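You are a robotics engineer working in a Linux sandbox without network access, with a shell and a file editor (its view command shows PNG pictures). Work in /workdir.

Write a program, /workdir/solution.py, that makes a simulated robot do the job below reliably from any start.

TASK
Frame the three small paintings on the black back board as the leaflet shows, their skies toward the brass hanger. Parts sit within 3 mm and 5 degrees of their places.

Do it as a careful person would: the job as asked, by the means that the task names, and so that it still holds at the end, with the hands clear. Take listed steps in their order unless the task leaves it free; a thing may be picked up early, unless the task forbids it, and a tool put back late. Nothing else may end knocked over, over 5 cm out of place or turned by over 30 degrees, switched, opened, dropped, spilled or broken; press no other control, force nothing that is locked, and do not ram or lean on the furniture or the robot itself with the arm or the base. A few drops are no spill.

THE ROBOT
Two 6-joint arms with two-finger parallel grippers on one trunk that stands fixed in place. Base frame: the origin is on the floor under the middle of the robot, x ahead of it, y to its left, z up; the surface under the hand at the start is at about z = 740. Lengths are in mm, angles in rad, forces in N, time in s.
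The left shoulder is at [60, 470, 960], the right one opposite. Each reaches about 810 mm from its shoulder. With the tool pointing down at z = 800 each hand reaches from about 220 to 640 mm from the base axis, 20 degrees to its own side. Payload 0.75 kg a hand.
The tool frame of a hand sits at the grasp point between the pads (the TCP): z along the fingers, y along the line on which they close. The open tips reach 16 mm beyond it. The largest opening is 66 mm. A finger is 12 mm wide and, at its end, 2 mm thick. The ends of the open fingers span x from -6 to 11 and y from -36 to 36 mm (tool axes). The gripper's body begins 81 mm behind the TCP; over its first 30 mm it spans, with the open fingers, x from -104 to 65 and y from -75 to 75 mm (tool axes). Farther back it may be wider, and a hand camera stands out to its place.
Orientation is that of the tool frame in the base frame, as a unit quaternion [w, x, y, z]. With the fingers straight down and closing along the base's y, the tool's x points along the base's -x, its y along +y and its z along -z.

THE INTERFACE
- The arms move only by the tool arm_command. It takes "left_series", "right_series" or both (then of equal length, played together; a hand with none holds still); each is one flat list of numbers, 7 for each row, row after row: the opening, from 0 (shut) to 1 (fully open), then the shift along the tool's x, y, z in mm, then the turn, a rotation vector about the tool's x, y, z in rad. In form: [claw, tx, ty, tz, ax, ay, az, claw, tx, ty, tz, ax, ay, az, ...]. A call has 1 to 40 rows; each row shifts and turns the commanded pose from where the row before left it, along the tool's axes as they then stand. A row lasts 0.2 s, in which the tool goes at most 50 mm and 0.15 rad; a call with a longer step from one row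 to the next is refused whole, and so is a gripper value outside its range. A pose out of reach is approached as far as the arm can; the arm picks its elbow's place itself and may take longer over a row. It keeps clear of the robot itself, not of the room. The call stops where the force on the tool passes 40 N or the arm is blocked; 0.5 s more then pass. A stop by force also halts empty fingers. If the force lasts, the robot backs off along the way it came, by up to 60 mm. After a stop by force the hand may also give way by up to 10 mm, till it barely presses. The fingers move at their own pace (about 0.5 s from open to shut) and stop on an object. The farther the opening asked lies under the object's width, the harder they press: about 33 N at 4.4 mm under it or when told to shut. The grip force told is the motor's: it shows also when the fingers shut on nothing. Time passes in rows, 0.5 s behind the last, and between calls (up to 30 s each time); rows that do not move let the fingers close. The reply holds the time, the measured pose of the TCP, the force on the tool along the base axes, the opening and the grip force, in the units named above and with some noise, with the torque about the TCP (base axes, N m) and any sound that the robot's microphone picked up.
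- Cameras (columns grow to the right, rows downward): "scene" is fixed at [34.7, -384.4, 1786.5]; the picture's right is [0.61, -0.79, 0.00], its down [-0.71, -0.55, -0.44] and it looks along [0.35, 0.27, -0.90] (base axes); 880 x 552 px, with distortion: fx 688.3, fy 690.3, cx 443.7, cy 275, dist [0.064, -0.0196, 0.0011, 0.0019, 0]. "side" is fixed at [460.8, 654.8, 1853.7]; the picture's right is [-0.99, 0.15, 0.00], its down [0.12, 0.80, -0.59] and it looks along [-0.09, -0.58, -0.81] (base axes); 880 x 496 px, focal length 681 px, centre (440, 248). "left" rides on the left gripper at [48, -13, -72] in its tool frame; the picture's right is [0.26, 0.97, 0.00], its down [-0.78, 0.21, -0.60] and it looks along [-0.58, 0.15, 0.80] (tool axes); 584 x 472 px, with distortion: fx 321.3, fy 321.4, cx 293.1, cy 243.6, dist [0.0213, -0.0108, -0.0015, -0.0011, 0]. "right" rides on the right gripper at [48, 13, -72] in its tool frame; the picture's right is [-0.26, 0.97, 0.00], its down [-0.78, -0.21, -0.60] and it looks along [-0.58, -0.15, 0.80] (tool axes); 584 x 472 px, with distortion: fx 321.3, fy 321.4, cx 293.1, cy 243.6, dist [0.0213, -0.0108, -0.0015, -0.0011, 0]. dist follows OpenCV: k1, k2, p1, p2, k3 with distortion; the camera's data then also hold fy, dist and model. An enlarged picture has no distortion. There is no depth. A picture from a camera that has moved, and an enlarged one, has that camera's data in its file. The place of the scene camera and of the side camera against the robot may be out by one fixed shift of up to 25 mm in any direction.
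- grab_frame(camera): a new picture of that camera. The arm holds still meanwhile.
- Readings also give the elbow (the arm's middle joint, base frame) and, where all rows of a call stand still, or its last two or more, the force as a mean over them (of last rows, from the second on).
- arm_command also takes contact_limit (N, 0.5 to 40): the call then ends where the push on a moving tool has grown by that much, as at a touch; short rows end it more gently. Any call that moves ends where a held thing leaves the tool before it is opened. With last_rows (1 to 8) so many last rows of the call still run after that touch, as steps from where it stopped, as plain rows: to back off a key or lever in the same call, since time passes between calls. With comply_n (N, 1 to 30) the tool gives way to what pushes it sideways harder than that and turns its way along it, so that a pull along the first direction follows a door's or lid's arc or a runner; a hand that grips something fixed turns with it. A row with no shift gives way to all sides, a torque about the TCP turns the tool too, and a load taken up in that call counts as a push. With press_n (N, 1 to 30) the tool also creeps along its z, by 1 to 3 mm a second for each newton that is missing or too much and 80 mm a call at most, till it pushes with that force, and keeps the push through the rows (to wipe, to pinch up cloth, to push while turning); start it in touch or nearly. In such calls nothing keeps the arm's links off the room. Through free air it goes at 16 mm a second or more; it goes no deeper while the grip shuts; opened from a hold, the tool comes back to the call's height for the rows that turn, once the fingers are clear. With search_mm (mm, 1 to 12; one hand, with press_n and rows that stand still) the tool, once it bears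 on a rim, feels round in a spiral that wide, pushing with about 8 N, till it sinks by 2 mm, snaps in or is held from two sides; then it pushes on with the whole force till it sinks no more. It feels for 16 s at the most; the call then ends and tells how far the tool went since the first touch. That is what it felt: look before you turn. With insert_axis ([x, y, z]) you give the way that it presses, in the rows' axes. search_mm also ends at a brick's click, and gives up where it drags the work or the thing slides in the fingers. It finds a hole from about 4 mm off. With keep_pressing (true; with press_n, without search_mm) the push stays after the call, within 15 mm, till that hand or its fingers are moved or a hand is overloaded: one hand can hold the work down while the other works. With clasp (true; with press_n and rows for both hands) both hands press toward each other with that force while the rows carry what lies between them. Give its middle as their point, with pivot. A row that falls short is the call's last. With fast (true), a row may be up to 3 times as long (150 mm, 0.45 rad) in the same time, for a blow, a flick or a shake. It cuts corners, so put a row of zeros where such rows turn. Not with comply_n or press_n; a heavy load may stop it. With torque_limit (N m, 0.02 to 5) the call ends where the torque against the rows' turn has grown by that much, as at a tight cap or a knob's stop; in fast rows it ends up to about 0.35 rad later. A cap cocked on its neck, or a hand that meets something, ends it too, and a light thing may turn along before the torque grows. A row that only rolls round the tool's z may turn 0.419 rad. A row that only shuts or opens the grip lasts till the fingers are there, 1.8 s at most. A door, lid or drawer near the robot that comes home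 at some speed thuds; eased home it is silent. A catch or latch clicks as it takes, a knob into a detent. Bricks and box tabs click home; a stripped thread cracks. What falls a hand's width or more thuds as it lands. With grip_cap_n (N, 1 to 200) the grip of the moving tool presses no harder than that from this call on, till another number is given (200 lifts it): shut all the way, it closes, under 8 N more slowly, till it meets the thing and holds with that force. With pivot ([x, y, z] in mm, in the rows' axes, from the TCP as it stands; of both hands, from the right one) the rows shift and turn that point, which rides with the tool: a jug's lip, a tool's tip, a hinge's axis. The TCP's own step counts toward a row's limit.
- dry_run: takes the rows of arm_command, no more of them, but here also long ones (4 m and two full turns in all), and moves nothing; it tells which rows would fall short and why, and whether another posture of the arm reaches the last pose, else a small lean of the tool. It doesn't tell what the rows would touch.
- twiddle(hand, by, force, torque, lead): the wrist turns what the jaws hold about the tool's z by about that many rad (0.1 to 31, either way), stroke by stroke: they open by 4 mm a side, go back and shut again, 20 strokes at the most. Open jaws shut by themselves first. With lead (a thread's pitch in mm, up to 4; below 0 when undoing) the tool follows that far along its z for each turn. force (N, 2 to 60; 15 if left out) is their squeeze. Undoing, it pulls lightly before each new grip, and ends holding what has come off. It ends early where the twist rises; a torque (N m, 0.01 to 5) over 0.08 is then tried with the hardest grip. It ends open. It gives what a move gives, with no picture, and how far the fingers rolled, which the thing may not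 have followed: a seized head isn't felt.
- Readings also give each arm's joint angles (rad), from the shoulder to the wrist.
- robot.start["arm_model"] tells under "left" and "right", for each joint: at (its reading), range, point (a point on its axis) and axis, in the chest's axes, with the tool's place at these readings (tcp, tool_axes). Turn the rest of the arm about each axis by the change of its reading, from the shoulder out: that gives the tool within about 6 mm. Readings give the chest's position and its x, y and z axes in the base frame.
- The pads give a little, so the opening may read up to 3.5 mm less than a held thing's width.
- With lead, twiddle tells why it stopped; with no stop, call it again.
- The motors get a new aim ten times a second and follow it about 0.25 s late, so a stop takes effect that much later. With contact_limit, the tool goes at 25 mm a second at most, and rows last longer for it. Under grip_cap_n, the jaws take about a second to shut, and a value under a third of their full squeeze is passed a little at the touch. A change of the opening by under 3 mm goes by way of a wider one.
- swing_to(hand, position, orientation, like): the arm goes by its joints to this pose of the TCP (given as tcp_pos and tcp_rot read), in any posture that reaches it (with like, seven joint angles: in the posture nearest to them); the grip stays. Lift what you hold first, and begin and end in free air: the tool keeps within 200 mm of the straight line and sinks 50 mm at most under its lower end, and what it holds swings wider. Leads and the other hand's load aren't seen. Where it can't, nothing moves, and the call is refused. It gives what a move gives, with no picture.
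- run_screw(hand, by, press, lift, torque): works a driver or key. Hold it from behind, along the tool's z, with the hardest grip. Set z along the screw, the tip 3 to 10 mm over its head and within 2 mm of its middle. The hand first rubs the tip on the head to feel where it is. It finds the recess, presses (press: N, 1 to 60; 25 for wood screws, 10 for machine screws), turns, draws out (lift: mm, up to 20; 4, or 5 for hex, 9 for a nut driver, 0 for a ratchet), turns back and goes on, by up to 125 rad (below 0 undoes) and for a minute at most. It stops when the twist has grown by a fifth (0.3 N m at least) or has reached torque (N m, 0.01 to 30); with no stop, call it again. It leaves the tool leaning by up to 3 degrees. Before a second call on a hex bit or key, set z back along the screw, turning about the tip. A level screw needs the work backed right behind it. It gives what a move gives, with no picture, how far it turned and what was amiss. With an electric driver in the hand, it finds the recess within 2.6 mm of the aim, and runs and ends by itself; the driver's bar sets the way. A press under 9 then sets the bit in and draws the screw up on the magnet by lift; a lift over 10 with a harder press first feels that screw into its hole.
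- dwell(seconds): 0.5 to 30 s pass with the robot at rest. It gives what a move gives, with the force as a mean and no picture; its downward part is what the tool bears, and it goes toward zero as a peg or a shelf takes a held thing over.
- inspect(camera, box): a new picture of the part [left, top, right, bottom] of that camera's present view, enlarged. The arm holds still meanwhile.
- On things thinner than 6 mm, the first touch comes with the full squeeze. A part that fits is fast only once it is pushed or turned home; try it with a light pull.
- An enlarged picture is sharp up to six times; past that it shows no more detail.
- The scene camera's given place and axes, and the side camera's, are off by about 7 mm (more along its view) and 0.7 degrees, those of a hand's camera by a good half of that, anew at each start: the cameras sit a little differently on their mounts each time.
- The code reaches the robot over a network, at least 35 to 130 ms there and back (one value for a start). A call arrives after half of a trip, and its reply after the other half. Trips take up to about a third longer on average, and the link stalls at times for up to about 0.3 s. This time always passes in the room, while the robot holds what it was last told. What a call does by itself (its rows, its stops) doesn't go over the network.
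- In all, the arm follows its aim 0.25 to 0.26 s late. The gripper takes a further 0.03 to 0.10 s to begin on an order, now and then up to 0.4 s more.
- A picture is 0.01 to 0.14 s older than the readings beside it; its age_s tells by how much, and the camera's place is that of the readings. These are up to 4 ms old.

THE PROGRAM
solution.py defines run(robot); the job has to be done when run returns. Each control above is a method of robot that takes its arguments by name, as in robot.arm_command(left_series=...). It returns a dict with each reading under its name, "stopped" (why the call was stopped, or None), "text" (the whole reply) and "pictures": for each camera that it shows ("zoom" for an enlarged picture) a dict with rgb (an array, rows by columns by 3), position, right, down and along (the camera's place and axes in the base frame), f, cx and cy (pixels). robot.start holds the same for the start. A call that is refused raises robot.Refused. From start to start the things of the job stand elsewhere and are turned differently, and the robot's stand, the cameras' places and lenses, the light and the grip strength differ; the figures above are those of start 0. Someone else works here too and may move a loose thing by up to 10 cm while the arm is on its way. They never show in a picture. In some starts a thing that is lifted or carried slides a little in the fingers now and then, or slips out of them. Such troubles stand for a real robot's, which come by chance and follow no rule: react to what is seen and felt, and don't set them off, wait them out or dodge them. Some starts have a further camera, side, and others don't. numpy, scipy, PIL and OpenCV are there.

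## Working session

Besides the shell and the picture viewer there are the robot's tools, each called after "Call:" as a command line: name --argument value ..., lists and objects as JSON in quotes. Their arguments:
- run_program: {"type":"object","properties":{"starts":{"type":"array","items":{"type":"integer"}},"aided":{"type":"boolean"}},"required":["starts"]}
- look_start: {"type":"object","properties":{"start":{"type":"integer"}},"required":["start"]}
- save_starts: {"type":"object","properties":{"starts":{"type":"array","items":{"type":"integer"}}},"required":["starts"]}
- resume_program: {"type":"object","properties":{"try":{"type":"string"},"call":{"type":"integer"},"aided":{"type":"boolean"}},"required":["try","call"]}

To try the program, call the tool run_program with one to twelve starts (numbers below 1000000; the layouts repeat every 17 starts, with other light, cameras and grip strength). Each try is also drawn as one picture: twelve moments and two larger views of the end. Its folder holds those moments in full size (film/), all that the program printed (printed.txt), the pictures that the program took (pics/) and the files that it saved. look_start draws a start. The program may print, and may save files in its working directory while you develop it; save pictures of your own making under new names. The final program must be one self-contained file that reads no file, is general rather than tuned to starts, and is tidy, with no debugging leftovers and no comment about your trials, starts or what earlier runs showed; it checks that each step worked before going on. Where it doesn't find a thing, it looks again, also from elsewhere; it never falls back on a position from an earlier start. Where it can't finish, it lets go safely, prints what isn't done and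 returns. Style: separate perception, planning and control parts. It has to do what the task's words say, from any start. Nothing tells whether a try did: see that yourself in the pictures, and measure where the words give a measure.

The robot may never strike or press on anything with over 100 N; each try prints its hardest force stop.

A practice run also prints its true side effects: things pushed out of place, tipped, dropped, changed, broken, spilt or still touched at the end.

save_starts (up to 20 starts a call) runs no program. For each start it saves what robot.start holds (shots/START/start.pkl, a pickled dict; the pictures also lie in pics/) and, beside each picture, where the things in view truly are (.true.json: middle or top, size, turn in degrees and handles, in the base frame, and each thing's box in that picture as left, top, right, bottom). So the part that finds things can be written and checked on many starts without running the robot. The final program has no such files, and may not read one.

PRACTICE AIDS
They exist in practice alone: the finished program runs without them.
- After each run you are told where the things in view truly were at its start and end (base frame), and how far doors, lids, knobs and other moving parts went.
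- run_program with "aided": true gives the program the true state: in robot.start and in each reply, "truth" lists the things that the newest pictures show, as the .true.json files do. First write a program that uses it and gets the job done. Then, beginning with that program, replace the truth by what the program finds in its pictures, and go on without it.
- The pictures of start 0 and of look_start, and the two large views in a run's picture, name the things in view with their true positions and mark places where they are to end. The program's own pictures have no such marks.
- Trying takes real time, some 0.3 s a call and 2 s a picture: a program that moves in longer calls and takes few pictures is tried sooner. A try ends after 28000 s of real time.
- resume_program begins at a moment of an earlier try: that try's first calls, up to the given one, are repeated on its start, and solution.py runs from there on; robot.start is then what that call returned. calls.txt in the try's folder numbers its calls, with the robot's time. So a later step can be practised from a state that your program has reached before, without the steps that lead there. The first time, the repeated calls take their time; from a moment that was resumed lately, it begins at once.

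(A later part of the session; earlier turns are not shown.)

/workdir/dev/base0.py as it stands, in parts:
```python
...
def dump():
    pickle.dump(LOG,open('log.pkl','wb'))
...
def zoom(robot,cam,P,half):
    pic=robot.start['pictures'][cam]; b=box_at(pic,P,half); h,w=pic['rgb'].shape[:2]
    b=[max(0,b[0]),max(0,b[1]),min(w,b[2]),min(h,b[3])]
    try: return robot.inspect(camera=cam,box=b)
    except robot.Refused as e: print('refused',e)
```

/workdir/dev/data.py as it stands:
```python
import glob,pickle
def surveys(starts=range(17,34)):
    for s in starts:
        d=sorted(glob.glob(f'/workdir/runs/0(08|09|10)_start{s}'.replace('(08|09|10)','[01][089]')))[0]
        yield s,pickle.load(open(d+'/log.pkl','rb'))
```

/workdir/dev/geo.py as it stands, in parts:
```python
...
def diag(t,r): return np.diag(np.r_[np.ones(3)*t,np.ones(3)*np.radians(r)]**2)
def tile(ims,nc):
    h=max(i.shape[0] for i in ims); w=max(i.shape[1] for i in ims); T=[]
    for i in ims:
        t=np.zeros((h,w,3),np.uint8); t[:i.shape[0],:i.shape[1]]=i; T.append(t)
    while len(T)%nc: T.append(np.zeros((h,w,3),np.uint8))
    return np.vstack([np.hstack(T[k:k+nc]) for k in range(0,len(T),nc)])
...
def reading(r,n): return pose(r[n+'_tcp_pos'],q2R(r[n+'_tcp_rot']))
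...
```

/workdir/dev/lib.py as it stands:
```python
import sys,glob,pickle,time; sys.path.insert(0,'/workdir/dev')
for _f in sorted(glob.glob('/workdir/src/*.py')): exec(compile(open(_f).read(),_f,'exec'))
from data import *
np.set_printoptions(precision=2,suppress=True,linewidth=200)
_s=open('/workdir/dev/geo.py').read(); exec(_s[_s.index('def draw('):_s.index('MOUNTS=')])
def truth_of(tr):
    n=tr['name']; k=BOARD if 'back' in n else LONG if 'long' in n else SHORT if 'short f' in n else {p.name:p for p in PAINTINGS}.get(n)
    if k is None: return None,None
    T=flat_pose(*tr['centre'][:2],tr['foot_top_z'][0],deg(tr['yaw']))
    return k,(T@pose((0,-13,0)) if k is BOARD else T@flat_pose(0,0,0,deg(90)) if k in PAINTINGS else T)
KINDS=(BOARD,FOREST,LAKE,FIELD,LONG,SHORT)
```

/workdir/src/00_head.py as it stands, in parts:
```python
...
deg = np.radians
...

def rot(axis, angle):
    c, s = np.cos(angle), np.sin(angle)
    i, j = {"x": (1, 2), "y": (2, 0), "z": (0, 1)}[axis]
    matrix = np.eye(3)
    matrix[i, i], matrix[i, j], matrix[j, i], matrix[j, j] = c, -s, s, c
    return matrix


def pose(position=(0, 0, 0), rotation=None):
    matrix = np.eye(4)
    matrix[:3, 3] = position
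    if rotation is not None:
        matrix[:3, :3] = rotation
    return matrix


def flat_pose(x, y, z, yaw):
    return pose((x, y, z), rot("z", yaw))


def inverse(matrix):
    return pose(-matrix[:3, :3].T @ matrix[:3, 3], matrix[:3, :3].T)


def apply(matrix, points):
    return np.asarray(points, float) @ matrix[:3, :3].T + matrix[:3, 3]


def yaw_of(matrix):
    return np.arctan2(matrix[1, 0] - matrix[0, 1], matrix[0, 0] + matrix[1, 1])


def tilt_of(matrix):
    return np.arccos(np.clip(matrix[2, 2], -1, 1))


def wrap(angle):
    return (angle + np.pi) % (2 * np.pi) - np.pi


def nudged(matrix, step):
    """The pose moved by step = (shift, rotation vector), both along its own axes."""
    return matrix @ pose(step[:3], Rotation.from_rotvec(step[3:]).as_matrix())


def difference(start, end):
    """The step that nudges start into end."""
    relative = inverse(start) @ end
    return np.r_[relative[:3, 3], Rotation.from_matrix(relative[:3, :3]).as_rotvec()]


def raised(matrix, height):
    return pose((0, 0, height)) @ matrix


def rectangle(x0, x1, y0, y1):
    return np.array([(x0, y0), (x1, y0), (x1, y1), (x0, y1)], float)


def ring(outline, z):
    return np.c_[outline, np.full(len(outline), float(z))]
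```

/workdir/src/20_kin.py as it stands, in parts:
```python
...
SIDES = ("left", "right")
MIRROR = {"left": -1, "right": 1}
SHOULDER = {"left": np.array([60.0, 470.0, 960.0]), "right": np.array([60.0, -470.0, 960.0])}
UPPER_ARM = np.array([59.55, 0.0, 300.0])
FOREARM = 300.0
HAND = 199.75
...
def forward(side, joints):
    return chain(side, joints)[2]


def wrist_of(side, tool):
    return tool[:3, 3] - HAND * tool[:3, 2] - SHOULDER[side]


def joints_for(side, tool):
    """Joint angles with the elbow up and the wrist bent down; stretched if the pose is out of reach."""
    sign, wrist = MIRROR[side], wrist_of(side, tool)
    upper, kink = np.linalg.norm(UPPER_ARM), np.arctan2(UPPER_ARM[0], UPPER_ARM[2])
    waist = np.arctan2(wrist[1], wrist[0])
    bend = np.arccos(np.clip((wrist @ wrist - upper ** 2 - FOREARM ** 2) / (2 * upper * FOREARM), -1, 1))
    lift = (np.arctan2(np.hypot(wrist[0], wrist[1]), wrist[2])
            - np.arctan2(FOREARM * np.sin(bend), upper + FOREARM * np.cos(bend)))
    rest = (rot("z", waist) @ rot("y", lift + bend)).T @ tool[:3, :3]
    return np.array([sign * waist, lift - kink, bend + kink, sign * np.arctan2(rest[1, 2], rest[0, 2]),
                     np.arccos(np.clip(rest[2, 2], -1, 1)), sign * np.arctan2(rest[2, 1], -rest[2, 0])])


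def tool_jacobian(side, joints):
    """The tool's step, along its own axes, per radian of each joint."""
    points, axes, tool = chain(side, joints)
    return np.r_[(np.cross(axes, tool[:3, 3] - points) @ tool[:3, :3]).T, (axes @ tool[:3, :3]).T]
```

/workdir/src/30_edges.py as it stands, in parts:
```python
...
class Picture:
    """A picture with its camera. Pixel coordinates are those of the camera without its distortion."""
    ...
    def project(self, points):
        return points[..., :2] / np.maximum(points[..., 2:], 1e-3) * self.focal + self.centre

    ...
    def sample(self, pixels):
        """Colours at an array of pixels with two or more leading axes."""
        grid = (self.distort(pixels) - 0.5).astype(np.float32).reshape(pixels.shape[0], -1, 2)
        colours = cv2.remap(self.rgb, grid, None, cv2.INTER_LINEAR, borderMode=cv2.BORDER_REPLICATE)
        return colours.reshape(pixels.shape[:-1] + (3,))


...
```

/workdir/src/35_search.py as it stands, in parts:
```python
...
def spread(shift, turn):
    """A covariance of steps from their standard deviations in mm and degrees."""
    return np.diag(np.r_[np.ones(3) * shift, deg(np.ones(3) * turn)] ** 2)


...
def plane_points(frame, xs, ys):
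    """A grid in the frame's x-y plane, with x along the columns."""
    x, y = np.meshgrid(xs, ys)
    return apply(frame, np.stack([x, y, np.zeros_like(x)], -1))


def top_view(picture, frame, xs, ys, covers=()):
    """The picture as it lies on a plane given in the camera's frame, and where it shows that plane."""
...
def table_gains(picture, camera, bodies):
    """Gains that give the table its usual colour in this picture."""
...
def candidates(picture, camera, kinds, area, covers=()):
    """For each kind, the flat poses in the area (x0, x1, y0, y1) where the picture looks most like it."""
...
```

View /workdir/v/a.png

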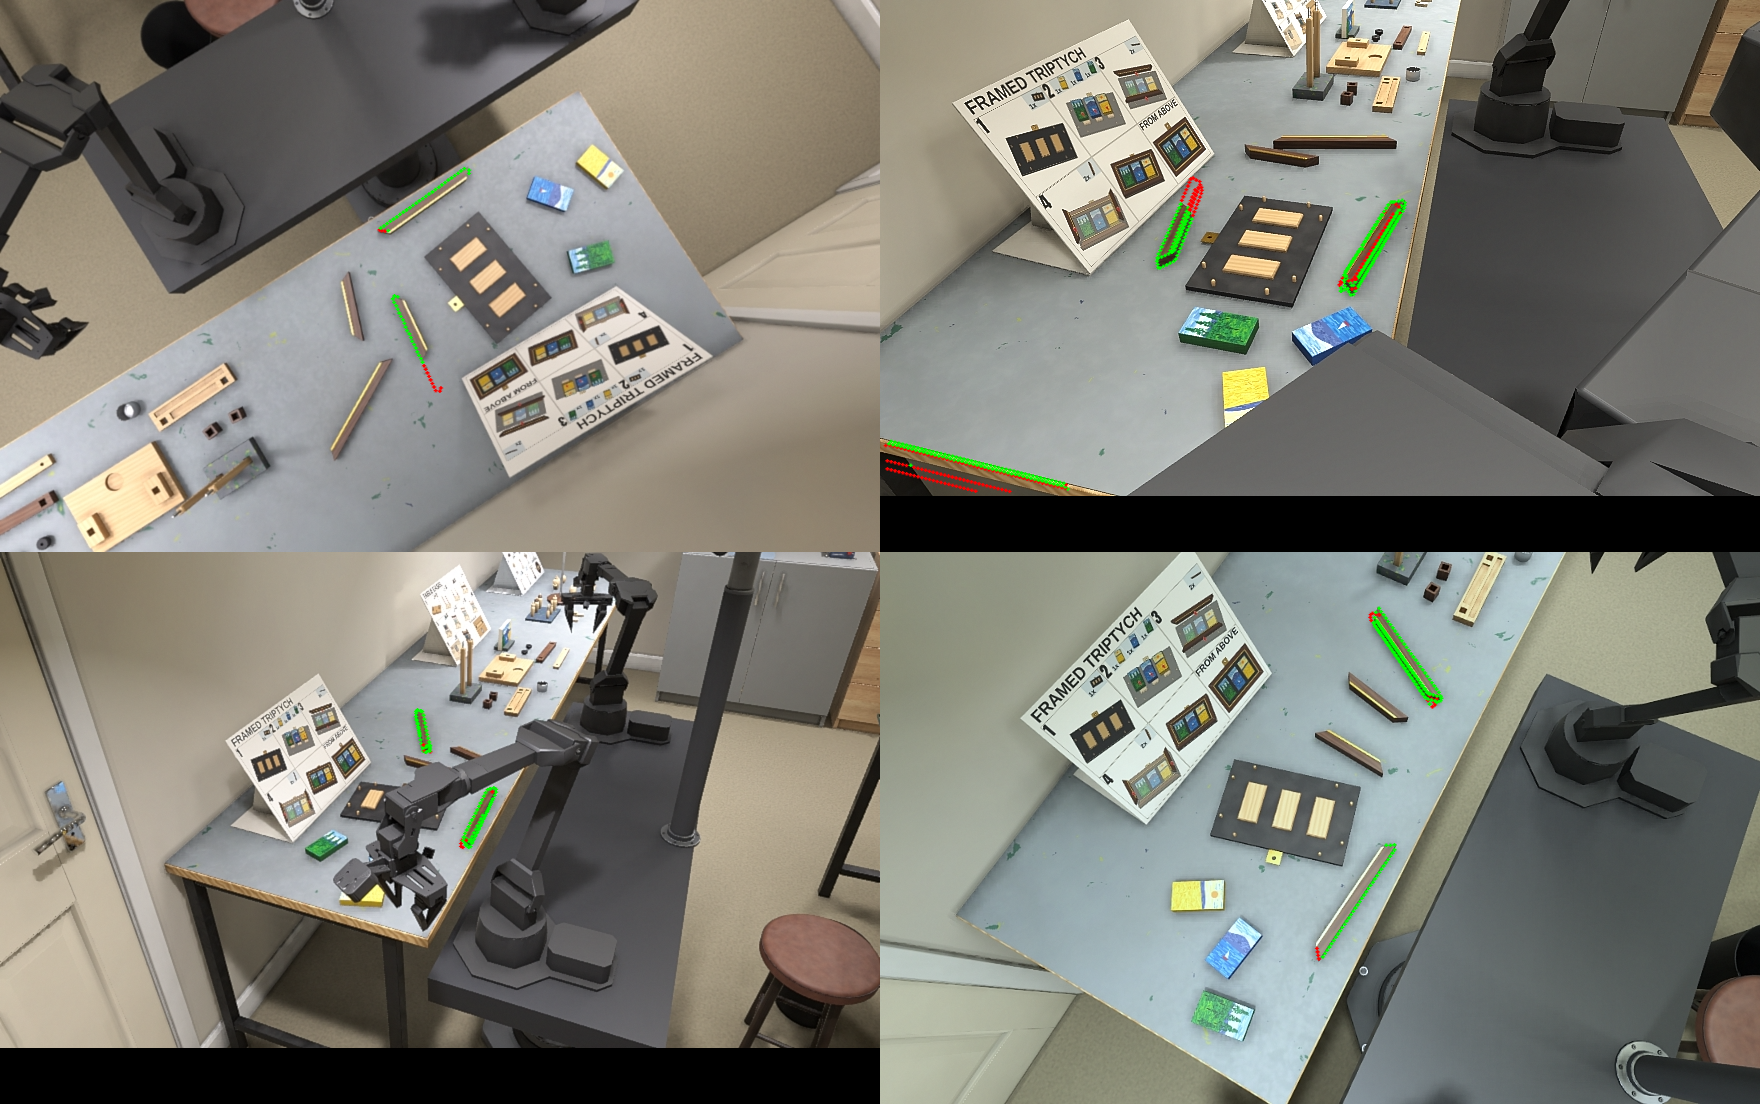

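```bash
cd /workdir/dev; cat > p5.py <<'EOF'
from lib import *
L=list(surveys()); xs=np.arange(60,260,1.); ys=np.arange(-250,250,5.); zs=np.arange(740,920,2.)
S=np.zeros((len(zs),len(xs)))
for s,log in L:
    e=dict(log)['scene']; pic=Picture(e['pictures']['scene'])
    C=candidates(pic,pic.told,[BOARD],(170,820,-720,520))[BOARD][0]; T=[truth_of(t)[1] for t in e['truth'] if 'back' in t['name']][0]
    cam=pose((*(T-C)[:2,3],0))@pic.told
    for i,z in enumerate(zs):
        v=pic.sample(pic.project(plane_points(inverse(cam)@pose((0,0,z)),xs,ys))).mean((0,2)); g=np.abs(np.gradient(np.log(v+10))); S[i]+=np.minimum(gaussian_filter1d(g,2),0.05)
cv2.imwrite('../v/a.png',cv2.resize((S/S.max()*255).astype(np.uint8),None,fx=4,fy=4))
from scipy.ndimage import maximum_filter
for i,j in zip(*np.nonzero((S==maximum_filter(S,15))&(S>0.5*S.max()))): print(zs[i],xs[j],S[i,j])
log=pickle.load(open('../runs/007_start0/log.pkl','rb'))
z=[e for t,e in log if t=='mz'][0][1]['pictures']['zoom']; sc=dict((t,e) for t,e in log if t=='scene')['scene']['pictures']['scene']
print({k:v for k,v in z.items() if k!='rgb'},z['rgb'].shape); print({k:v for k,v in sc.items() if k!='rgb'})
r=L[0][1][0][1]; print(r['left_tcp_pos'],r['left_tcp_rot'],r.keys())
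EOF
python3 p5.py
```

```text
740.0 197.0 0.33057473629014567
742.0 248.0 0.5069938044762239
844.0 178.0 0.5772440787404776
910.0 225.0 0.31800494727212936
{'position': array([  34.7, -384.4, 1786.5]), 'right': array([ 0.61, -0.79,  0.  ]), 'down': array([-0.71, -0.55, -0.44]), 'along': array([ 0.35,  0.27, -0.9 ]), 'f': 2265.7, 'cx': 647.1, 'cy': 6.6, 'age_s': 0.119} (548, 880, 3)
{'position': array([  34.7, -384.4, 1786.5]), 'right': array([ 0.61, -0.79,  0.  ]), 'down': array([-0.71, -0.55, -0.44]), 'along': array([ 0.35,  0.27, -0.9 ]), 'f': 688.3, 'cx': 443.7, 'cy': 275.0, 'fy': 690.3, 'dist': array([ 0.06, -0.02,  0.  ,  0.  ,  0.  ]), 'model': 'radial', 'age_s': 0.108}
[350.7, 26.7, 978.0] [-0.005, 0.003, 1.0, 0.007] dict_keys(['stopped', 'text', 't', 'left_tcp_pos', 'left_tcp_rot', 'left_contact_force', 'left_ft_torque', 'left_gripper_width', 'left_finger_force', 'left_joint angles', 'left_elbow', 'right_tcp_pos', 'right_tcp_rot', 'right_contact_force', 'right_ft_torque', 'right_gripper_width', 'right_finger_force', 'right_joint angles', 'right_elbow', 'chest position', 'chest axes', 'truth', 'pictures', 'arm_model'])
```

```bash
cd /workdir
python3 - <<'EOF'
s=open('/workdir/src/20_kin.py').read()
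a=s.index('def wrist_of'); b=s.index('def tool_jacobian')
s=s[:a]+'''def wrist_of(side, tool):
    return tool[..., :3, 3] - HAND * tool[..., :3, 2] - SHOULDER[side]


def joints_for(side, tool):
    """Joint angles for one pose or many, with the elbow up; stretched where a pose is out of reach."""
    sign, (x, y, z) = MIRROR[side], np.moveaxis(wrist_of(side, tool), -1, 0)
    upper, kink = np.linalg.norm(UPPER_ARM), np.arctan2(UPPER_ARM[0], UPPER_ARM[2])
    waist = np.arctan2(y, x)
    bend = np.arccos(np.clip((x * x + y * y + z * z - upper ** 2 - FOREARM ** 2) / (2 * upper * FOREARM), -1, 1))
    lift = np.arctan2(np.hypot(x, y), z) - np.arctan2(FOREARM * np.sin(bend), upper + FOREARM * np.cos(bend))
    rest = rot("y", -lift - bend) @ rot("z", -waist) @ tool[..., :3, :3]
    return np.stack([sign * waist, lift - kink, bend + kink, sign * np.arctan2(rest[..., 1, 2], rest[..., 0, 2]),
                     np.arccos(np.clip(rest[..., 2, 2], -1, 1)),
                     sign * np.arctan2(rest[..., 2, 1], -rest[..., 2, 0])], -1)


'''+s[b:]+'''

def joints_in(reading, side):
    """The joint angles of a reading, sharpened by its finer figures for the tool's pose."""
    joints = np.delete(np.array(reading[side + "_joint angles"], float), 2)
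    tool = pose(reading[side + "_tcp_pos"], Rotation.from_quat(np.roll(reading[side + "_tcp_rot"], -1)).as_matrix())
    weight = np.repeat((1 / 0.1, 1 / 0.001), 3)
    system = np.r_[weight[:, None] * tool_jacobian(side, joints), np.eye(6) / 0.001]
    miss = np.r_[weight * difference(forward(side, joints), tool), np.zeros(6)]
    return joints + np.linalg.lstsq(system, miss, rcond=None)[0]
'''
open('/workdir/src/20_kin.py','w').write(s)
s=open('/workdir/src/00_head.py').read()
a=s.index('def rot('); b=s.index('def tilt_of')
s=s[:a]+'''def rot(axis, angle):
    """The rotation about an axis, for one angle or an array of them."""
    c, s = np.cos(angle), np.sin(angle)
    i, j = {"x": (1, 2), "y": (2, 0), "z": (0, 1)}[axis]
    matrix = np.tile(np.eye(3), (*np.shape(angle), 1, 1))
    matrix[..., i, i], matrix[..., i, j], matrix[..., j, i], matrix[..., j, j] = c, -s, s, c
    return matrix


def pose(position=(0, 0, 0), rotation=np.eye(3)):
    matrix = np.tile(np.eye(4), (*np.shape(position)[:-1], 1, 1))
    matrix[..., :3, 3], matrix[..., :3, :3] = position, rotation
    return matrix


def flat_pose(x, y, z, yaw):
    return pose(np.stack(np.broadcast_arrays(x, y, z), -1), rot("z", yaw))


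def inverse(matrix):
    back = np.swapaxes(matrix[..., :3, :3], -1, -2)
    return pose(-(back @ matrix[..., :3, 3:])[..., 0], back)


def apply(matrix, points):
    """Points carried by a pose. With many poses, the points form a list and each pose carries all of them."""
    shift = matrix[:3, 3] if matrix.ndim == 2 else matrix[..., None, :3, 3]
    return np.asarray(points, float) @ np.swapaxes(matrix[..., :3, :3], -1, -2) + shift


def yaw_of(matrix):
    return np.arctan2(matrix[..., 1, 0] - matrix[..., 0, 1], matrix[..., 0, 0] + matrix[..., 1, 1])


'''+s[b:]
s=s.replace('''def raised(matrix, height):''','''def adjoint(matrix):
    """Turns a step along a pose's own axes into the same motion along the axes in which the pose is given."""
    turn = matrix[:3, :3]
    return np.block([[turn, np.cross(matrix[:3, 3], turn.T).T], [np.zeros((3, 3)), turn]])


def flattened(matrix, z):
    return flat_pose(matrix[0, 3], matrix[1, 3], z, yaw_of(matrix))


def raised(matrix, height):''')
open('/workdir/src/00_head.py','w').write(s)
EOF
cat > src/37_table.py <<'EOF'

def box_distance(points, half):
    """How far points lie outside a rectangle around the origin of their frame."""
    return np.linalg.norm(np.maximum(np.abs(points[..., :2]) - half, 0), axis=-1)


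def disc(radius):
    return cv2.getStructuringElement(cv2.MORPH_ELLIPSE, (2 * int(radius / CELL) + 1,) * 2)


class TableMap:
    """Where things can be laid down, and where something unknown and perhaps tall stands on the table."""

    XS, YS = np.arange(120, 960, CELL), np.arange(-900, 700, CELL)

    def __init__(self, picture, camera, things):
        """The things are pairs of a kind and a pose; the table between them is taken to be free."""
        colours, seen = top_view(picture, inverse(camera) @ pose((0, 0, TABLE)), self.XS, self.YS)
        points = plane_points(np.eye(4), self.XS, self.YS)
        gap = np.min([box_distance(apply(inverse(at), points), kind.bounds) for kind, at in things], 0)
        between = self._hull(gap == 0)
        free = cv2.morphologyEx(np.uint8(self._smooth(colours, gap) & seen | between), cv2.MORPH_OPEN, disc(22))
        labels = cv2.connectedComponents(free, connectivity=4)[1]
        free = np.isin(labels, labels[between & (free > 0)])
        rows, columns = np.nonzero(free)
        behind = np.zeros_like(free)
        behind[rows, columns], behind[rows, -1] = True, True
        tall = cv2.erode(np.uint8(self._hull(behind)), disc(30)) & ~free
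        self._room, self._depth = (CELL * cv2.distanceTransform(np.uint8(mask), cv2.DIST_L2, 5) for mask in (free, tall))

    @staticmethod
    def _hull(mask):
        return cv2.fillConvexPoly(np.zeros(mask.shape, np.uint8), cv2.convexHull(cv2.findNonZero(np.uint8(mask))), 1) > 0

    @staticmethod
    def _smooth(colours, gap):
        """Where the view shows no edges, apart from those of known things and of small stains."""
        tone = np.log(colours + 20)
        busy = (cv2.morphologyEx(tone, cv2.MORPH_GRADIENT, np.ones((2, 2), np.uint8)).max(-1) > 0.06) & (gap > 16)
        _, labels, boxes, _ = cv2.connectedComponentsWithStats(np.uint8(busy))
        busy &= (boxes[:, 2:4].max(1) * CELL > 60)[labels]
        return ~busy & (np.ptp(colours, axis=-1) < 0.16 * colours.mean(-1)) | ~busy & (boxes[:, 2:4].max(1) * CELL <= 60)[labels]

    def _look_up(self, table, points):
        index = [np.clip(np.rint((points[..., k] - axis[0]) / CELL).astype(int), 0, len(axis) - 1)
                 for k, axis in enumerate((self.XS, self.YS))]
        return table[index[1], index[0]]

    def room(self, points):
        """The distance from points to the border of the free table."""
        return self._look_up(self._room, points)

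    def intrusion(self, points):
        """How far points reach into the space of unknown things, which may lean back as a standing card does."""
        return np.maximum(self._look_up(self._depth, points) - 0.2 * (points[..., 2] - TABLE), 0)
EOF
cat > dev/p6.py <<'EOF'
from lib import *
ims=[]; LAY={}
for s,log in surveys():
    e=dict(log)['scene']; pic=Picture(e['pictures']['scene']); pic=Picture(e['pictures']['scene'],table_gains(pic,pic.told,[]))
    TR=[truth_of(t) for t in e['truth']]; TR=[t for t in TR if t[0]]
    C=candidates(pic,pic.told,[BOARD],(170,820,-720,520))[BOARD][0]; T=[t for k,t in TR if k is BOARD][0]
    cam=pose((*(T-C)[:2,3],0))@pic.told
    m=TableMap(pic,cam,TR); LAY[s]=(m._room,m._depth,[(k.name,t) for k,t in TR])
    im=top_view(pic,inverse(cam)@pose((0,0,TABLE)),m.XS,m.YS)[0].clip(0,255)
    im[m._room>0]=im[m._room>0]*0.7+(0,60,0); im[m._depth>0]=im[m._depth>0]*0.7+(70,0,0)
    ims.append(im.astype(np.uint8).transpose(1,0,2)[::-1,::-1,::-1])
pickle.dump(LAY,open('lay.pkl','wb'))
cv2.imwrite('../v/a.png',tile(ims,4))
r=log[0][1]; q=joints_in(r,'left'); print(q,r['left_joint angles'],forward('left',q)[:3,3],r['left_tcp_pos'],joints_for('left',np.array([forward('left',q)]*2))-q)
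EOF
cd dev; python3 p6.py
```

```text
[0.94 0.43 1.22 0.   1.51 0.93] [0.935, 0.428, 0.0, 1.222, 0.0, 1.508, 0.93] [341.36  87.9  985.11] [341.3, 87.9, 985.1] [[ 0. -0.  0. -0.  0.  0.]
 [ 0. -0.  0. -0.  0.  0.]]
```

View /workdir/v/a.png

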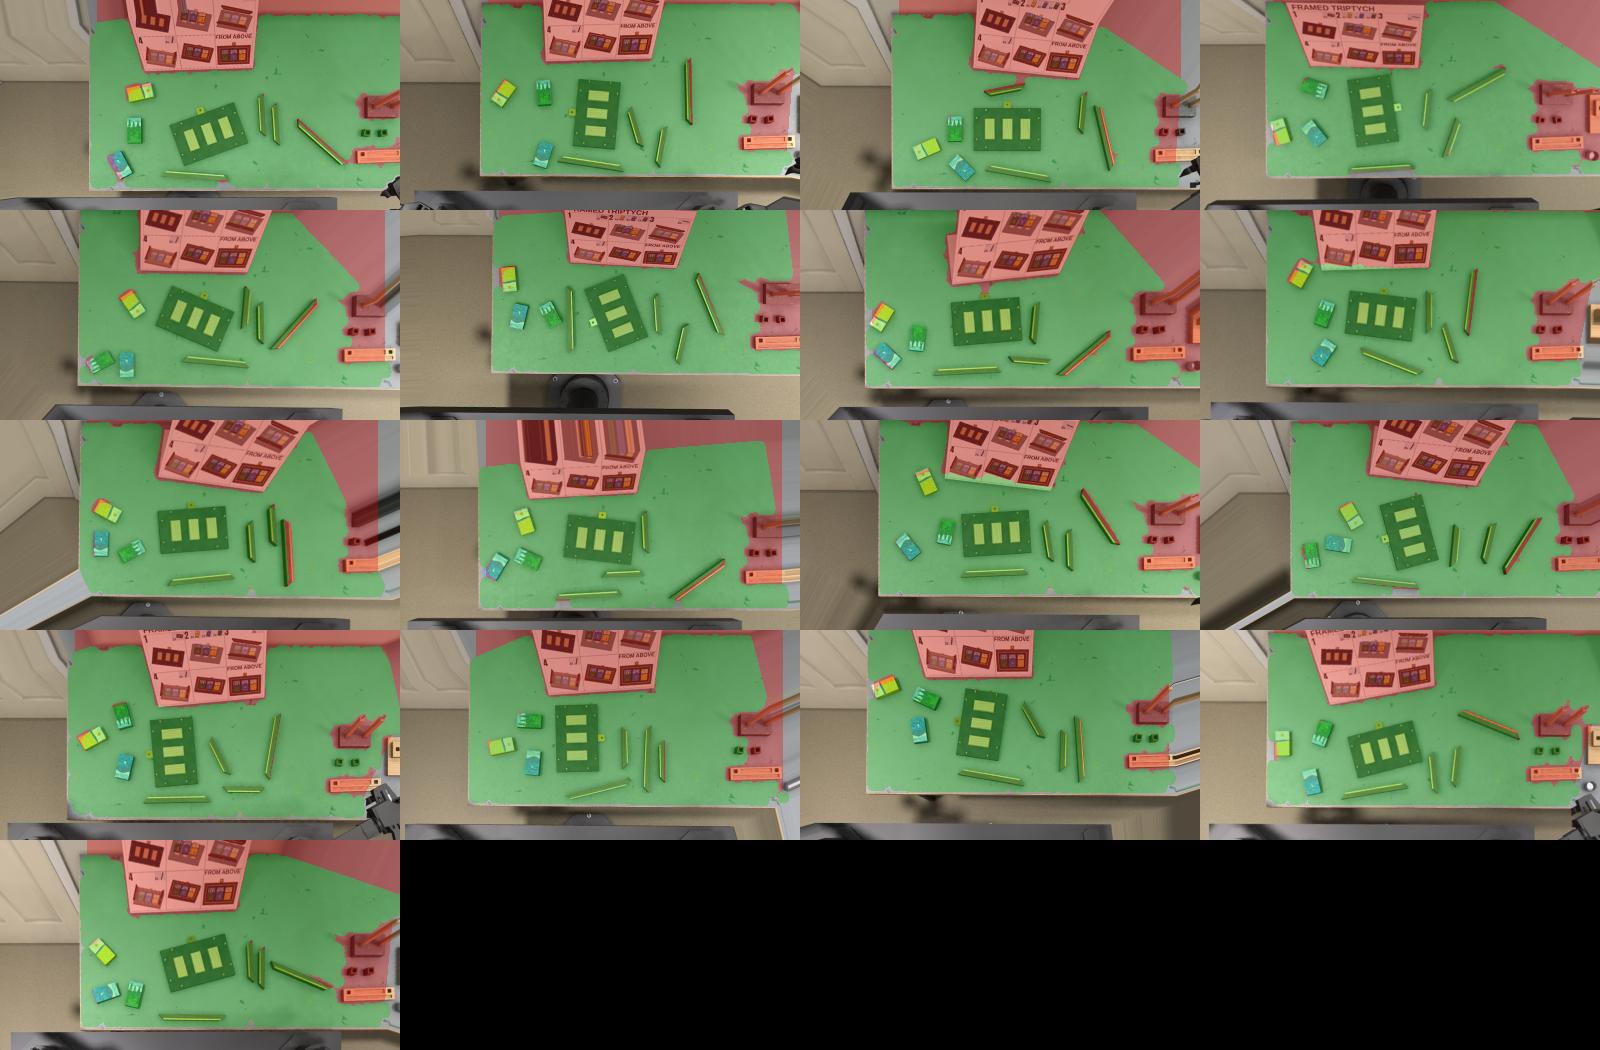

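```bash
cd /workdir; python3 - <<'EOF'
s=open('/workdir/src/37_table.py').read()
a=s.index('    @staticmethod\n    def _smooth'); b=s.index('    def _look_up')
s=s[:a]+'''    @staticmethod
    def _plain(colours, gap):
        """Where the view shows neither edges nor colour, apart from known things and small stains."""
        edges = cv2.morphologyEx(np.log(colours + 20), cv2.MORPH_GRADIENT, np.ones((3, 3), np.uint8)).max(-1)
        odd = ((edges > 0.075) | (np.ptp(colours, axis=-1) > 0.16 * colours.mean(-1))) & (gap > 20)
        _, labels, boxes, _ = cv2.connectedComponentsWithStats(np.uint8(odd))
        return ~odd | (boxes[:, 2:4].max(1) * CELL < 56)[labels]

'''+s[b:]
s=s.replace('self._smooth','self._plain')
open('/workdir/src/37_table.py','w').write(s)
EOF
cat > src/40_world.py <<'EOF'

# ======================================================================================================
# Perception: the belief about arms, cameras and things
# ======================================================================================================

FIXED_CAMERAS = ("scene", "side")
JOINT_ERROR = np.array([0.02, 0.015, 0.015, 0.045, 0.025, 0.07])
WOBBLE = spread(0.5, 0.12)
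LIES_FLAT = spread((1.5, 1.5, 0.15), (0.05, 0.05, 1.5))
MOVED_FLAT = spread((60, 60, 0.15), (0.05, 0.05, 30))
MOVED_ANYHOW = spread((60, 60, 15), (15, 15, 30))


class Thing:
    """A thing is lost, lies loose, is held by a hand, or sits at a place on the board."""

    def __init__(self, kind):
        self.kind, self.known, self.holder, self.place = kind, False, None, None

    @property
    def loose(self):
        return self.known and self.holder is None and self.place is None


class World:
    """A Kalman filter over the arms' joint errors, the cameras' true places and the things' poses.

    Each entry has six numbers. The wobble is what an arm's joint errors leave unexplained near its present
    posture. A held thing's pose is kept in the frame of that hand's camera.
    """

    def __init__(self):
        self.board = Thing(BOARD)
        self.parts = [Thing(kind) for step in STEPS for kind, _ in step]
        self.things = [self.board] + self.parts
        keys = self.things + list(itertools.product(("joints", "wobble"), SIDES)) + list(SIDES + FIXED_CAMERAS)
        self.rows = {key: slice(6 * i, 6 * i + 6) for i, key in enumerate(keys)}
        self.value = {key: np.eye(4) for key in keys}
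        self.covariance = np.eye(6 * len(keys))
        self.read_joints, self.opening = {}, {}
        for side in SIDES:
            self.reset(("joints", side), np.zeros(6), np.diag(JOINT_ERROR ** 2))
            self.reset(("wobble", side), np.eye(4), WOBBLE)
            self.reset(side, CAMERA_MOUNT[side], spread(3.5, 0.3))
        for name in FIXED_CAMERAS:
            self.reset(name, np.eye(4), spread(16, 0.7))

    def reset(self, key, value, covariance):
        rows = self.rows[key]
        self.covariance[rows], self.covariance[:, rows] = 0, 0
        self.value[key], self.covariance[rows, rows] = value, covariance

    def loosen(self, key, covariance):
        self.covariance[self.rows[key], self.rows[key]] += covariance

    def note_reading(self, side, joints, opening):
        """Take in an arm's reading; its wobble is forgotten as it moves."""
        key = ("wobble", side)
        kept = np.exp(-np.abs(joints - self.read_joints.get(side, joints)).max() / 0.2)
        self.covariance[self.rows[key]] *= kept
        self.covariance[:, self.rows[key]] *= kept
        self.loosen(key, (1 - kept ** 2) * WOBBLE)
        self.value[key] = nudged(np.eye(4), kept * difference(np.eye(4), self.value[key]))
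        self.read_joints[side], self.opening[side] = joints, opening

    def tool(self, side):
        return forward(side, self.read_joints[side] + self.value["joints", side]) @ self.value["wobble", side]

    def joints_to_read(self, side, tool):
        """What an arm's joints read when its tool truly is at a pose."""
        return joints_for(side, tool @ inverse(self.value["wobble", side])) - self.value["joints", side]

    def camera(self, picture):
        return (self.tool(picture.name) if picture.name in SIDES else picture.told) @ self.value[picture.name]

    def in_hand(self, thing):
        return self.value[thing.holder] @ self.value[thing]

    def pose_of(self, thing):
        if thing.holder:
            return self.tool(thing.holder) @ self.in_hand(thing)
        return self.value[thing] if thing.place is None else self.value[self.board] @ thing.place

    def lay(self, thing, at, covariance):
        thing.known, thing.holder, thing.place = True, None, None
        self.reset(thing, at, covariance)

    def hold(self, thing, side, in_hand, covariance):
        thing.known, thing.holder, thing.place = True, side, None
        self.reset(thing, inverse(self.value[side]) @ in_hand, covariance)

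    def expect(self, picture, thing):
        """The thing's pose in the picture's camera, and how a step of that pose follows from the entries."""
        name, camera = picture.name, self.camera(picture)
        at = inverse(camera) @ self.pose_of(thing)
        slope = np.zeros((6, len(self.covariance)))
        slope[:, self.rows[thing]] = np.eye(6)
        if thing.holder != name:
            slope[:, self.rows[name]] = -adjoint(inverse(at))
            if name in SIDES:
                by_tool = -adjoint(inverse(self.value[name] @ at))
                slope[:, self.rows["wobble", name]] = by_tool
                slope[:, self.rows["joints", name]] = by_tool @ tool_jacobian(
                    name, self.read_joints[name] + self.value["joints", name])
        return at, slope

    def doubt(self, picture, thing):
        slope = self.expect(picture, thing)[1]
        return slope @ self.covariance @ slope.T

    def surprise(self, picture, thing, fit):
        """The squared number of standard deviations between a fit and what was expected."""
        miss = difference(self.expect(picture, thing)[0], fit.at)
        return miss @ np.linalg.solve(np.eye(6) + fit.trust @ self.doubt(picture, thing), fit.trust @ miss)

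    def absorb(self, expectation, fit):
        """Update all entries by a fit; the expectation is a function that gives a pose and its slope."""
        before, change = dict(self.value), np.zeros(len(self.covariance))
        for _ in range(3):
            at, slope = expectation()
            shared = self.covariance @ slope.T
            gain = shared @ np.linalg.solve(np.eye(6) + fit.trust @ slope @ shared, fit.trust)
            change = gain @ (difference(at, fit.at) + slope @ change)
            for key, rows in self.rows.items():
                old = before[key]
                self.value[key] = old + change[rows] if old.ndim == 1 else nudged(old, change[rows])
        self.covariance -= gain @ shared.T
        self.covariance = (self.covariance + self.covariance.T) / 2
EOF
cat > src/50_plan.py <<'EOF'

# ======================================================================================================
# Planning
# ======================================================================================================

REACH = 594.0
PLATFORM_FRONT, PLATFORM_TOP = 178.0, 844.0
FINGERS_DOWN = np.diag([-1.0, 1, -1])
HAND_OUTLINE = np.array([(x, sign * y, z) for sign in (1, -1) for x, y, z in (
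    (-108, 26, -81), (-108, 26, -130), (-35, 72, -81), (35, 72, -81), (68, 34, -60), (0, 50, -200))], float)
TRANSFER_COST = 3.0


class Grasps:
    """Ways to take a thing across its width: tool poses in the thing's frame, and what each one costs."""

    def __init__(self, width, centres, offsets, tip_height, leans=(0, 10, 18, 25, 31)):
        self.width, self.opening = width, min(66.0, width + 16)
        tools, costs = [], []
        signed = sorted({sign * lean for lean in leans for sign in (1, -1)})
        for centre, offset, lean, flip in itertools.product(centres, offsets, deg(signed), (0, np.pi)):
            turn = rot("z", flip) @ FINGERS_DOWN @ rot("y", lean)
            tip = np.array([(-2.4, 0, FINGER_TIP), (7.6, 0, FINGER_TIP)]) @ turn.T
            middle = turn @ (2.6, 0, 9.0)
            tools.append(centre @ pose((offset - middle[0], 0, tip_height - tip[:, 2].min()), turn))
            costs.append(2.0 * (lean / deg(30)) ** 2 + 0.4 * abs(lean) / deg(30) + 0.8 * (offset / max(offsets)) ** 2)
        self.tools, self.costs = np.array(tools), np.array(costs)


GRASPS = {kind: Grasps(54, [np.eye(4)], (-22, -11, 0, 11, 22), 4.5) for kind in PAINTINGS}
GRASPS[LONG] = Grasps(22, [np.eye(4)], (-44, -22, 0, 22, 44), 4.5, (0, 10, 18, 25))
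GRASPS[SHORT] = Grasps(22, [np.eye(4)], (-30, -15, 0, 15, 30), 4.5, (0, 10, 18, 25))
GRASPS[BOARD] = Grasps(39.3, [place for _, place in STEPS[0]], (-24, 0, 24), 0.5, (0, 12, 22, 30))


def outline_of(kind, spacing=24.0):
    """Points around a kind's foot."""
    corners = rectangle(-kind.half[0], kind.half[0], -kind.half[1], kind.half[1])
    sides = [np.linspace(a, b, int(np.ceil(np.linalg.norm(b - a) / spacing)), endpoint=False)
             for a, b in zip(corners, np.roll(corners, -1, 0))]
    if kind is BOARD:
        sides.append([(-14, kind.bounds[1]), (14, kind.bounds[1])])
    return ring(np.concatenate(sides), 0)


def gap_between(kind, poses, other_kind, other_pose):
    """The distance between the feet of a kind at many poses and another at one pose; zero if they overlap."""
    relative = inverse(other_pose) @ poses
    return np.minimum(box_distance(apply(relative, outline_of(kind)), other_kind.half).min(-1),
                      box_distance(apply(inverse(relative), outline_of(other_kind)), kind.half).min(-1))


def blend(start, end, share):
    """Level poses part of the way from start to end."""
    place = start[..., :3, 3] + share * (end[..., :3, 3] - start[..., :3, 3])
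    return pose(place, rot("z", yaw_of(start) + share * wrap(yaw_of(end) - yaw_of(start))))


def within_reach(side, tool, reach=REACH - 6):
    """The pose, drawn level toward the shoulder as far as the arm needs."""
    wrist = wrist_of(side, tool)
    excess = 1 - np.sqrt(reach ** 2 - wrist[2] ** 2) / np.hypot(*wrist[:2])
    return pose(-max(excess, 0) * wrist * (1, 1, 0)) @ tool


class Move:
    """Take a thing with one hand and one grasp, and bring it to a place on the board or a pose on the table."""

    def __init__(self, cost, thing, side, grasp, place=None, spot=None):
        self.cost, self.thing, self.side, self.grasp, self.place, self.spot = cost, thing, side, grasp, place, spot


class Planner:
    """Chooses where the board is to lie, and which hand brings each part there in what way."""

    def __init__(self, world, table):
        self.world, self.table = world, table

    def crowding(self, points):
        """How far points reach into the robot's platform or into unknown things."""
        platform = np.minimum(PLATFORM_FRONT + 8 - points[..., 0], PLATFORM_TOP + 8 - points[..., 2])
        return np.maximum(platform, self.table.intrusion(points)).max(-1)

    def strain(self, side, tools, margin=0.0):
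        """The cost of having the tool at these poses; inf where it can't be."""
        stretch = np.linalg.norm(wrist_of(side, tools), axis=-1) + margin
        cost = np.full(stretch.shape, np.inf)
        near = (stretch < REACH) & (stretch > 230)
        tools = tools[near]
        crowding = self.crowding(apply(tools, HAND_OUTLINE)) + margin / 2
        crowding = np.maximum(crowding - margin / 2, 0)
        usable = (np.abs(joints_for(side, tools)[:, 5]) < 2.85 - margin / 100) & (crowding < 25)
        cost[near] = np.where(usable, np.maximum(stretch[near] - 560, 0) / 60 + crowding / 5, np.inf)
        return cost

    def strains(self, kind, poses, margin=0.0):
        """The strain for each pose of a thing, each hand and each grasp."""
        tools = poses[..., None, :, :] @ GRASPS[kind].tools
        return np.stack([self.strain(side, tools, margin) for side in SIDES], -2)

    def pick_costs(self, thing):
        """The cost of taking a thing where it lies, for each hand and grasp."""
        grasps, at = GRASPS[thing.kind], self.world.pose_of(thing)
        outer = grasps.opening / 2
        tips = apply(at @ grasps.tools, [(x, sign * y, z) for sign in (1, -1) for x, y, z in (
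            (-8, outer + 8, 0), (12, outer + 8, 0), (2, outer, 15))])
        cost = grasps.costs.copy()
        for other in self.neighbours(thing):
            gap = box_distance(apply(inverse(self.world.pose_of(other)), tips.reshape(-1, 3)), other.kind.half)
            cost += np.maximum(3 - gap.reshape(len(cost), -1).min(1), 0)
        return self.strains(thing.kind, at) + cost

    def neighbours(self, thing):
        return [other for other in self.world.things if other is not thing and other.loose]

    def open_places(self):
        """For each of the leaflet's steps, the kinds and places that are still empty."""
        filled = [part.place for part in self.world.parts if part.place is not None]
        steps = [[(kind, place) for kind, place in step if not any(place is other for other in filled)]
                 for step in STEPS]
        return [step for step in steps if step]

    def spots(self, kind, spacing, turns):
        """Level poses at which a kind lies wholly on the free table."""
        x, y, yaw = np.meshgrid(np.arange(240, 640, spacing), np.arange(-560, 400, spacing),
                                np.arange(turns) * 2 * np.pi / turns)
        poses = flat_pose(x.ravel(), y.ravel(), TABLE, yaw.ravel())
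        return poses[self.table.room(apply(poses, outline_of(kind))).min(-1) > (10 if kind is BOARD else 22)]

    def fetch_cost(self, pick, put):
        """The cost of filling a place: in one go where a grasp suits both ends, else by way of the table."""
        best = pick.min()
        relayed = 2 * TRANSFER_COST + 1 + min(best, 3) + put.min((-1, -2))
        return np.minimum(TRANSFER_COST + (pick + put).min((-1, -2)), relayed)

    def job_cost(self, boards, margin):
        """For each pose of the board, the cost of bringing all the parts that are still missing."""
        total, places = np.zeros(len(boards)), sum(self.open_places(), [])
        for kind in {kind for kind, _ in places}:
            picks = [self.pick_costs(part) for part in self.world.parts if part.kind is kind and part.loose]
            picks += [np.full((2, len(GRASPS[kind].costs)), np.inf)] * 2
            puts = [self.strains(kind, boards @ place, margin) for wanted, place in places if wanted is kind]
            total += np.min([sum(self.fetch_cost(pick, put + np.where(np.isinf(pick), GRASPS[kind].costs, 0))
                                 for pick, put in zip(order, puts))
                             for order in itertools.permutations(picks[:len(puts)])], 0)
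        return total

    def swept_gap(self, start, ends, part):
        at = self.world.pose_of(part)
        return np.min([gap_between(BOARD, blend(start, ends, share), part.kind, at)
                       for share in np.linspace(0.2, 1, 5)], 0)

    def board_move(self):
        """The drag that makes the rest of the job cheapest, or None if the board lies well enough."""
        world = self.world
        start = world.pose_of(world.board)
        ends = self.spots(BOARD, 20, 24)
        ends = ends[(np.linalg.norm(ends[:, :2, 3] - start[:2, 3], axis=1) < 260) & (ends[:, 0, 3] < 520)
                    & (np.abs(wrap(yaw_of(ends) - yaw_of(start))) < deg(100))]
        loaded = any(part.place is not None for part in world.parts)
        cost = (TRANSFER_COST * (2 if loaded else 1) + np.linalg.norm(ends[:, :2, 3] - start[:2, 3], axis=1) / 150
                + np.abs(wrap(yaw_of(ends) - yaw_of(start))) / deg(90))
        for part in self.neighbours(world.board):
            gap = self.swept_gap(start, ends, part)
            rest = gap_between(BOARD, ends, part.kind, world.pose_of(part))
            cost += np.where((gap < 8) | (rest < 16), TRANSFER_COST + 1, 0)
        drags = self.pick_costs_of_board() + self.strains(BOARD, ends, 4) + self.strains(BOARD, blend(start, ends, 0.5)) / 9
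        cost += 0.6 * drags.min((-1, -2))
        usable = np.flatnonzero(cost < 18)
        if len(usable) == 0:
            return None
        cost = cost[usable] + self.job_cost(ends[usable], 8)
        best = usable[cost.argmin()]
        if not cost.min() < self.job_cost(start[None], 0)[0]:
            return None
        side, grasp = np.unravel_index(drags[best].argmin(), drags[best].shape)
        return Move(cost.min(), world.board, SIDES[side], GRASPS[BOARD].tools[grasp], spot=ends[best])

    def pick_costs_of_board(self):
        return self.strains(BOARD, self.world.pose_of(self.world.board)) + GRASPS[BOARD].costs

    def in_the_way(self, end):
        """The loose parts that the board would meet on its way to a pose."""
        start = self.world.pose_of(self.world.board)
        return [part for part in self.neighbours(self.world.board) if self.swept_gap(start, end, part) < 8
                or gap_between(BOARD, end, part.kind, self.world.pose_of(part)) < 16]

    def lay_aside(self, part, board, places):
        """The move to a free spot from which the part can best reach one of these places on a board."""
        world, kind = self.world, part.kind
        start, at = world.pose_of(world.board), world.pose_of(part)
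        spots = self.spots(kind, 25, 16)
        for other_kind, other in ([(other.kind, world.pose_of(other)) for other in self.neighbours(part)]
                                  + [(BOARD, blend(start, board, share)) for share in (0.33, 0.67, 1)]):
            spots = spots[gap_between(kind, spots, other_kind, other) > 24]
        if len(spots) == 0:
            return None
        there = self.strains(kind, spots, 6)
        first = self.pick_costs(part) + there
        onward = np.min([self.fetch_onward(there + GRASPS[kind].costs, self.strains(kind, board @ place, 2))
                         for place in places], 0)
        cost = first.min((-1, -2)) + onward + np.linalg.norm(spots[:, :2, 3] - at[:2, 3], axis=1) / 500
        cost += np.abs(wrap(yaw_of(spots) - yaw_of(at))) / 8
        best = cost.argmin()
        if np.isinf(cost[best]):
            return None
        side, grasp = np.unravel_index(first[best].argmin(), first[best].shape)
        return Move(2 * TRANSFER_COST + cost[best], part, SIDES[side], GRASPS[kind].tools[grasp], spot=spots[best])

    @staticmethod
    def fetch_onward(picks, put):
        return np.minimum((picks + put).min((-1, -2)), picks.min((-1, -2)) + 2 * TRANSFER_COST + min(put.min(), 3))

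    def part_move(self):
        """The cheapest move toward a place of the leaflet's present step, or None if no part can be taken."""
        board, moves = self.world.pose_of(self.world.board), []
        for kind, place in self.open_places()[0]:
            put = self.strains(kind, board @ place)
            for part in (part for part in self.world.parts if part.kind is kind and part.loose):
                direct = TRANSFER_COST + self.pick_costs(part) + put
                side, grasp = np.unravel_index(direct.argmin(), direct.shape)
                moves.append(Move(direct.min(), part, SIDES[side], GRASPS[kind].tools[grasp], place=place))
        moves.sort(key=lambda move: move.cost)
        if moves and moves[0].cost > 2 * TRANSFER_COST:
            moves += [self.lay_aside(move.thing, board, [move.place]) for move in list(moves)]
        moves = [move for move in moves if move and np.isfinite(move.cost)]
        return min(moves, key=lambda move: move.cost, default=None)

    def next_move(self):
        drag = self.board_move()
        if drag is None:
            return self.part_move()
        for part in self.in_the_way(drag.spot):
            places = [place for kind, place in sum(self.open_places(), []) if kind is part.kind]
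            return self.lay_aside(part, drag.spot, places)
        return drag
EOF
cat > dev/p7.py <<'EOF'
from lib import *
LAY=pickle.load(open('lay.pkl','rb'))
def setup(s):
    room,depth,TR=LAY[s]; m=TableMap.__new__(TableMap); m._room,m._depth=room,depth
    w=World()
    for n,T in TR: w.lay([t for t in w.things if t.kind.name==n and not t.known][0],T,LIES_FLAT)
    return w,Planner(w,m)
def desc(mv):
    g=mv.grasp; lean=np.degrees(np.arcsin(g[2,0]))
    return '%s%s%+.0f'%(mv.thing.kind.name[:2],mv.side[0].upper(),lean)+('' if mv.spot is None else '->(%.0f,%.0f,%.0f)'%(*mv.spot[:2,3],np.degrees(yaw_of(mv.spot))))
if __name__=='__main__':
  for s in map(int,sys.argv[1:]):
    w,p=setup(s); t0=time.time(); b=w.pose_of(w.board); line='%d (%.0f,%.0f,%.0f): '%(s,*b[:2,3],np.degrees(yaw_of(b)))
    for i in range(20):
        if not p.open_places(): break
        mv=p.next_move()
        if mv is None:
            far=[t for t in w.parts if t.loose and np.isinf(p.pick_costs(t).min())]
            if not far: line+=' STUCK'; break
            t=far[0]; T=w.pose_of(t); d=T[:2,3]-SHOULDER['left'][:2]; r=np.linalg.norm(d); w.lay(t,pose((*(d/r*(575-r)),0))@T,LIES_FLAT); line+=' PULL'+t.kind.name[:2]; continue
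        line+=' '+desc(mv)
        if mv.place is not None: mv.thing.place=mv.place
        else: w.lay(mv.thing,mv.spot,LIES_FLAT)
    print(line,'%.0fs'%(time.time()-t0),flush=True)
EOF
cd dev; python3 p6.py; export OMP_NUM_THREADS=1; (python3 p7.py 17 18 19 20 21 22 23 24 25 > a.txt & python3 p7.py 26 27 28 29 30 31 32 33 > b.txt; wait); cat a.txt b.txt
```

```text
[0.94 0.43 1.22 0.   1.51 0.93] [0.935, 0.428, 0.0, 1.222, 0.0, 1.508, 0.93] [341.36  87.9  985.11] [341.3, 87.9, 985.1] [[ 0. -0.  0. -0.  0.  0.]
 [ 0. -0.  0. -0.  0.  0.]]
17 (421,-138,-70):  baR+0->(380,-60,-90) foL+0 laL+18 fiL+10->(290,140,-135) fiR-18 loR+0 loR+0 shR+0 shR+18 11s
18 (497,-87,-5):  baR+0->(460,-40,60) fiL+10 laL-18 foL+10->(465,190,23) foL+25 loR+0 loR-10 shR+0 shR+0->(315,40,-90) shL-10 7s
19 (435,-130,-90):  laR+0 foL+25 fiL+0->(265,40,90) fiR+0 loR+0 loR+0 shR+0 PULLsh shL+10 11s
20 (515,6,-172):  baL+12->(460,60,-165) fiL+0 laL+0 foL+10 loL+0 loR+10 shR+0 shR+0->(315,-135,90) shL+18 7s
21 (519,-79,-112):  loR+0->(340,-360,-90) baR+0->(360,-60,-90) foL+0 laL+10 fiL+0->(340,165,-113) fiR-25 loR+0 loR+0 shR+0 shR+10 8s
22 (544,-167,22):  baR+0->(460,-200,0) laL+0->(390,90,-158) laR+18 foL+10->(390,90,23) foR+18 fiL+18->(390,115,68) fiR-25 loR+0 loR+18 shR+0 shR+0 5s
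23 (509,-47,-85):  baR-12->(440,40,-90) foL+0 laL+0 fiL+18 loL+0 loR+25 shR+0 shR+0->(315,-110,90) shL+10 5s
24 (528,-23,-97):  loR+0->(290,-310,90) baR+12->(400,-20,-105) foL+0 laL-10 fiL+18 loR+0 loR+10 shR+0 shR+0->(415,-285,23) shR+0->(415,-285,23) shR+0->(415,-285,23) shR+0->(415,-285,23) shR+0->(415,-285,23) shR+0->(415,-285,23) shR+0->(415,-285,23) shR+0->(415,-285,23) shR+0->(415,-285,23) shR+0->(415,-285,23) shR+0->(415,-285,23) shR+0->(415,-285,23) 13s
25 (515,-70,-85):  loR+0->(290,-260,-90) baR+0->(400,-20,180) fiL+0 laL+10 foL+18 loR+0 loR-18 shR+0 shR-18 8s
26 (479,-100,-97):  loR+0->(290,-260,-67) baR+0->(380,0,0) foL+0 laL+0 fiL+10 loR+0 loR+0->(340,-460,135) loR-18 shR+0 shR+18 12s
27 (499,-87,-86):  loR+0->(315,-360,-90) baR+0->(380,-60,-90) foL+0 laL+18 PULLfi fiL+0->(340,165,68) fiR-25 loR+0 loR+0 shR+0 shR+18 8s
28 (506,-137,15):  loR+0->(290,-410,-90) baR+0->(400,-80,0) foL+10 laL+18 PULLfi fiL+31 loR+0 loR+0 shR+0 shR+10 8s
29 (467,2,5):  loR+0->(265,-260,-90) baR+0->(360,-20,0) laL+0 foL+10 fiL+10 loR+0 loR+0 shR+0 shR-10 11s
30 (521,-10,-178):  laL+0->(365,265,0) baL+12->(420,80,90) laL+0 fiL+0 foL+10 loL-10 loR+10 shR+0 shR+0->(365,-110,-23) shL+18 7s
31 (576,-31,-8):  loR+0->(465,-510,-158) baR+22->(440,-140,75) laL+0->(390,65,-158) laR+10 PULLfo foL+0->(390,65,23) foR+10 PULLfi fiL+25 loR+0 loR+0 shR+0 shR-10->(540,-260,68) shR+10 6s
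32 (479,-41,-75):  loR+0->(565,-310,-113) baR+0->(360,20,-90) foL+0 laL+0 fiL+10 loR+0 loR+10 shR+0 shR+18->(515,-10,-90) shL+25 7s
33 (462,-90,-75):  baR+0->(360,-60,-90) foL+0 laL+10 fiL+0->(265,165,90) fiR+18 loR+0 loR+0 shR+0 shR+10 11s
```

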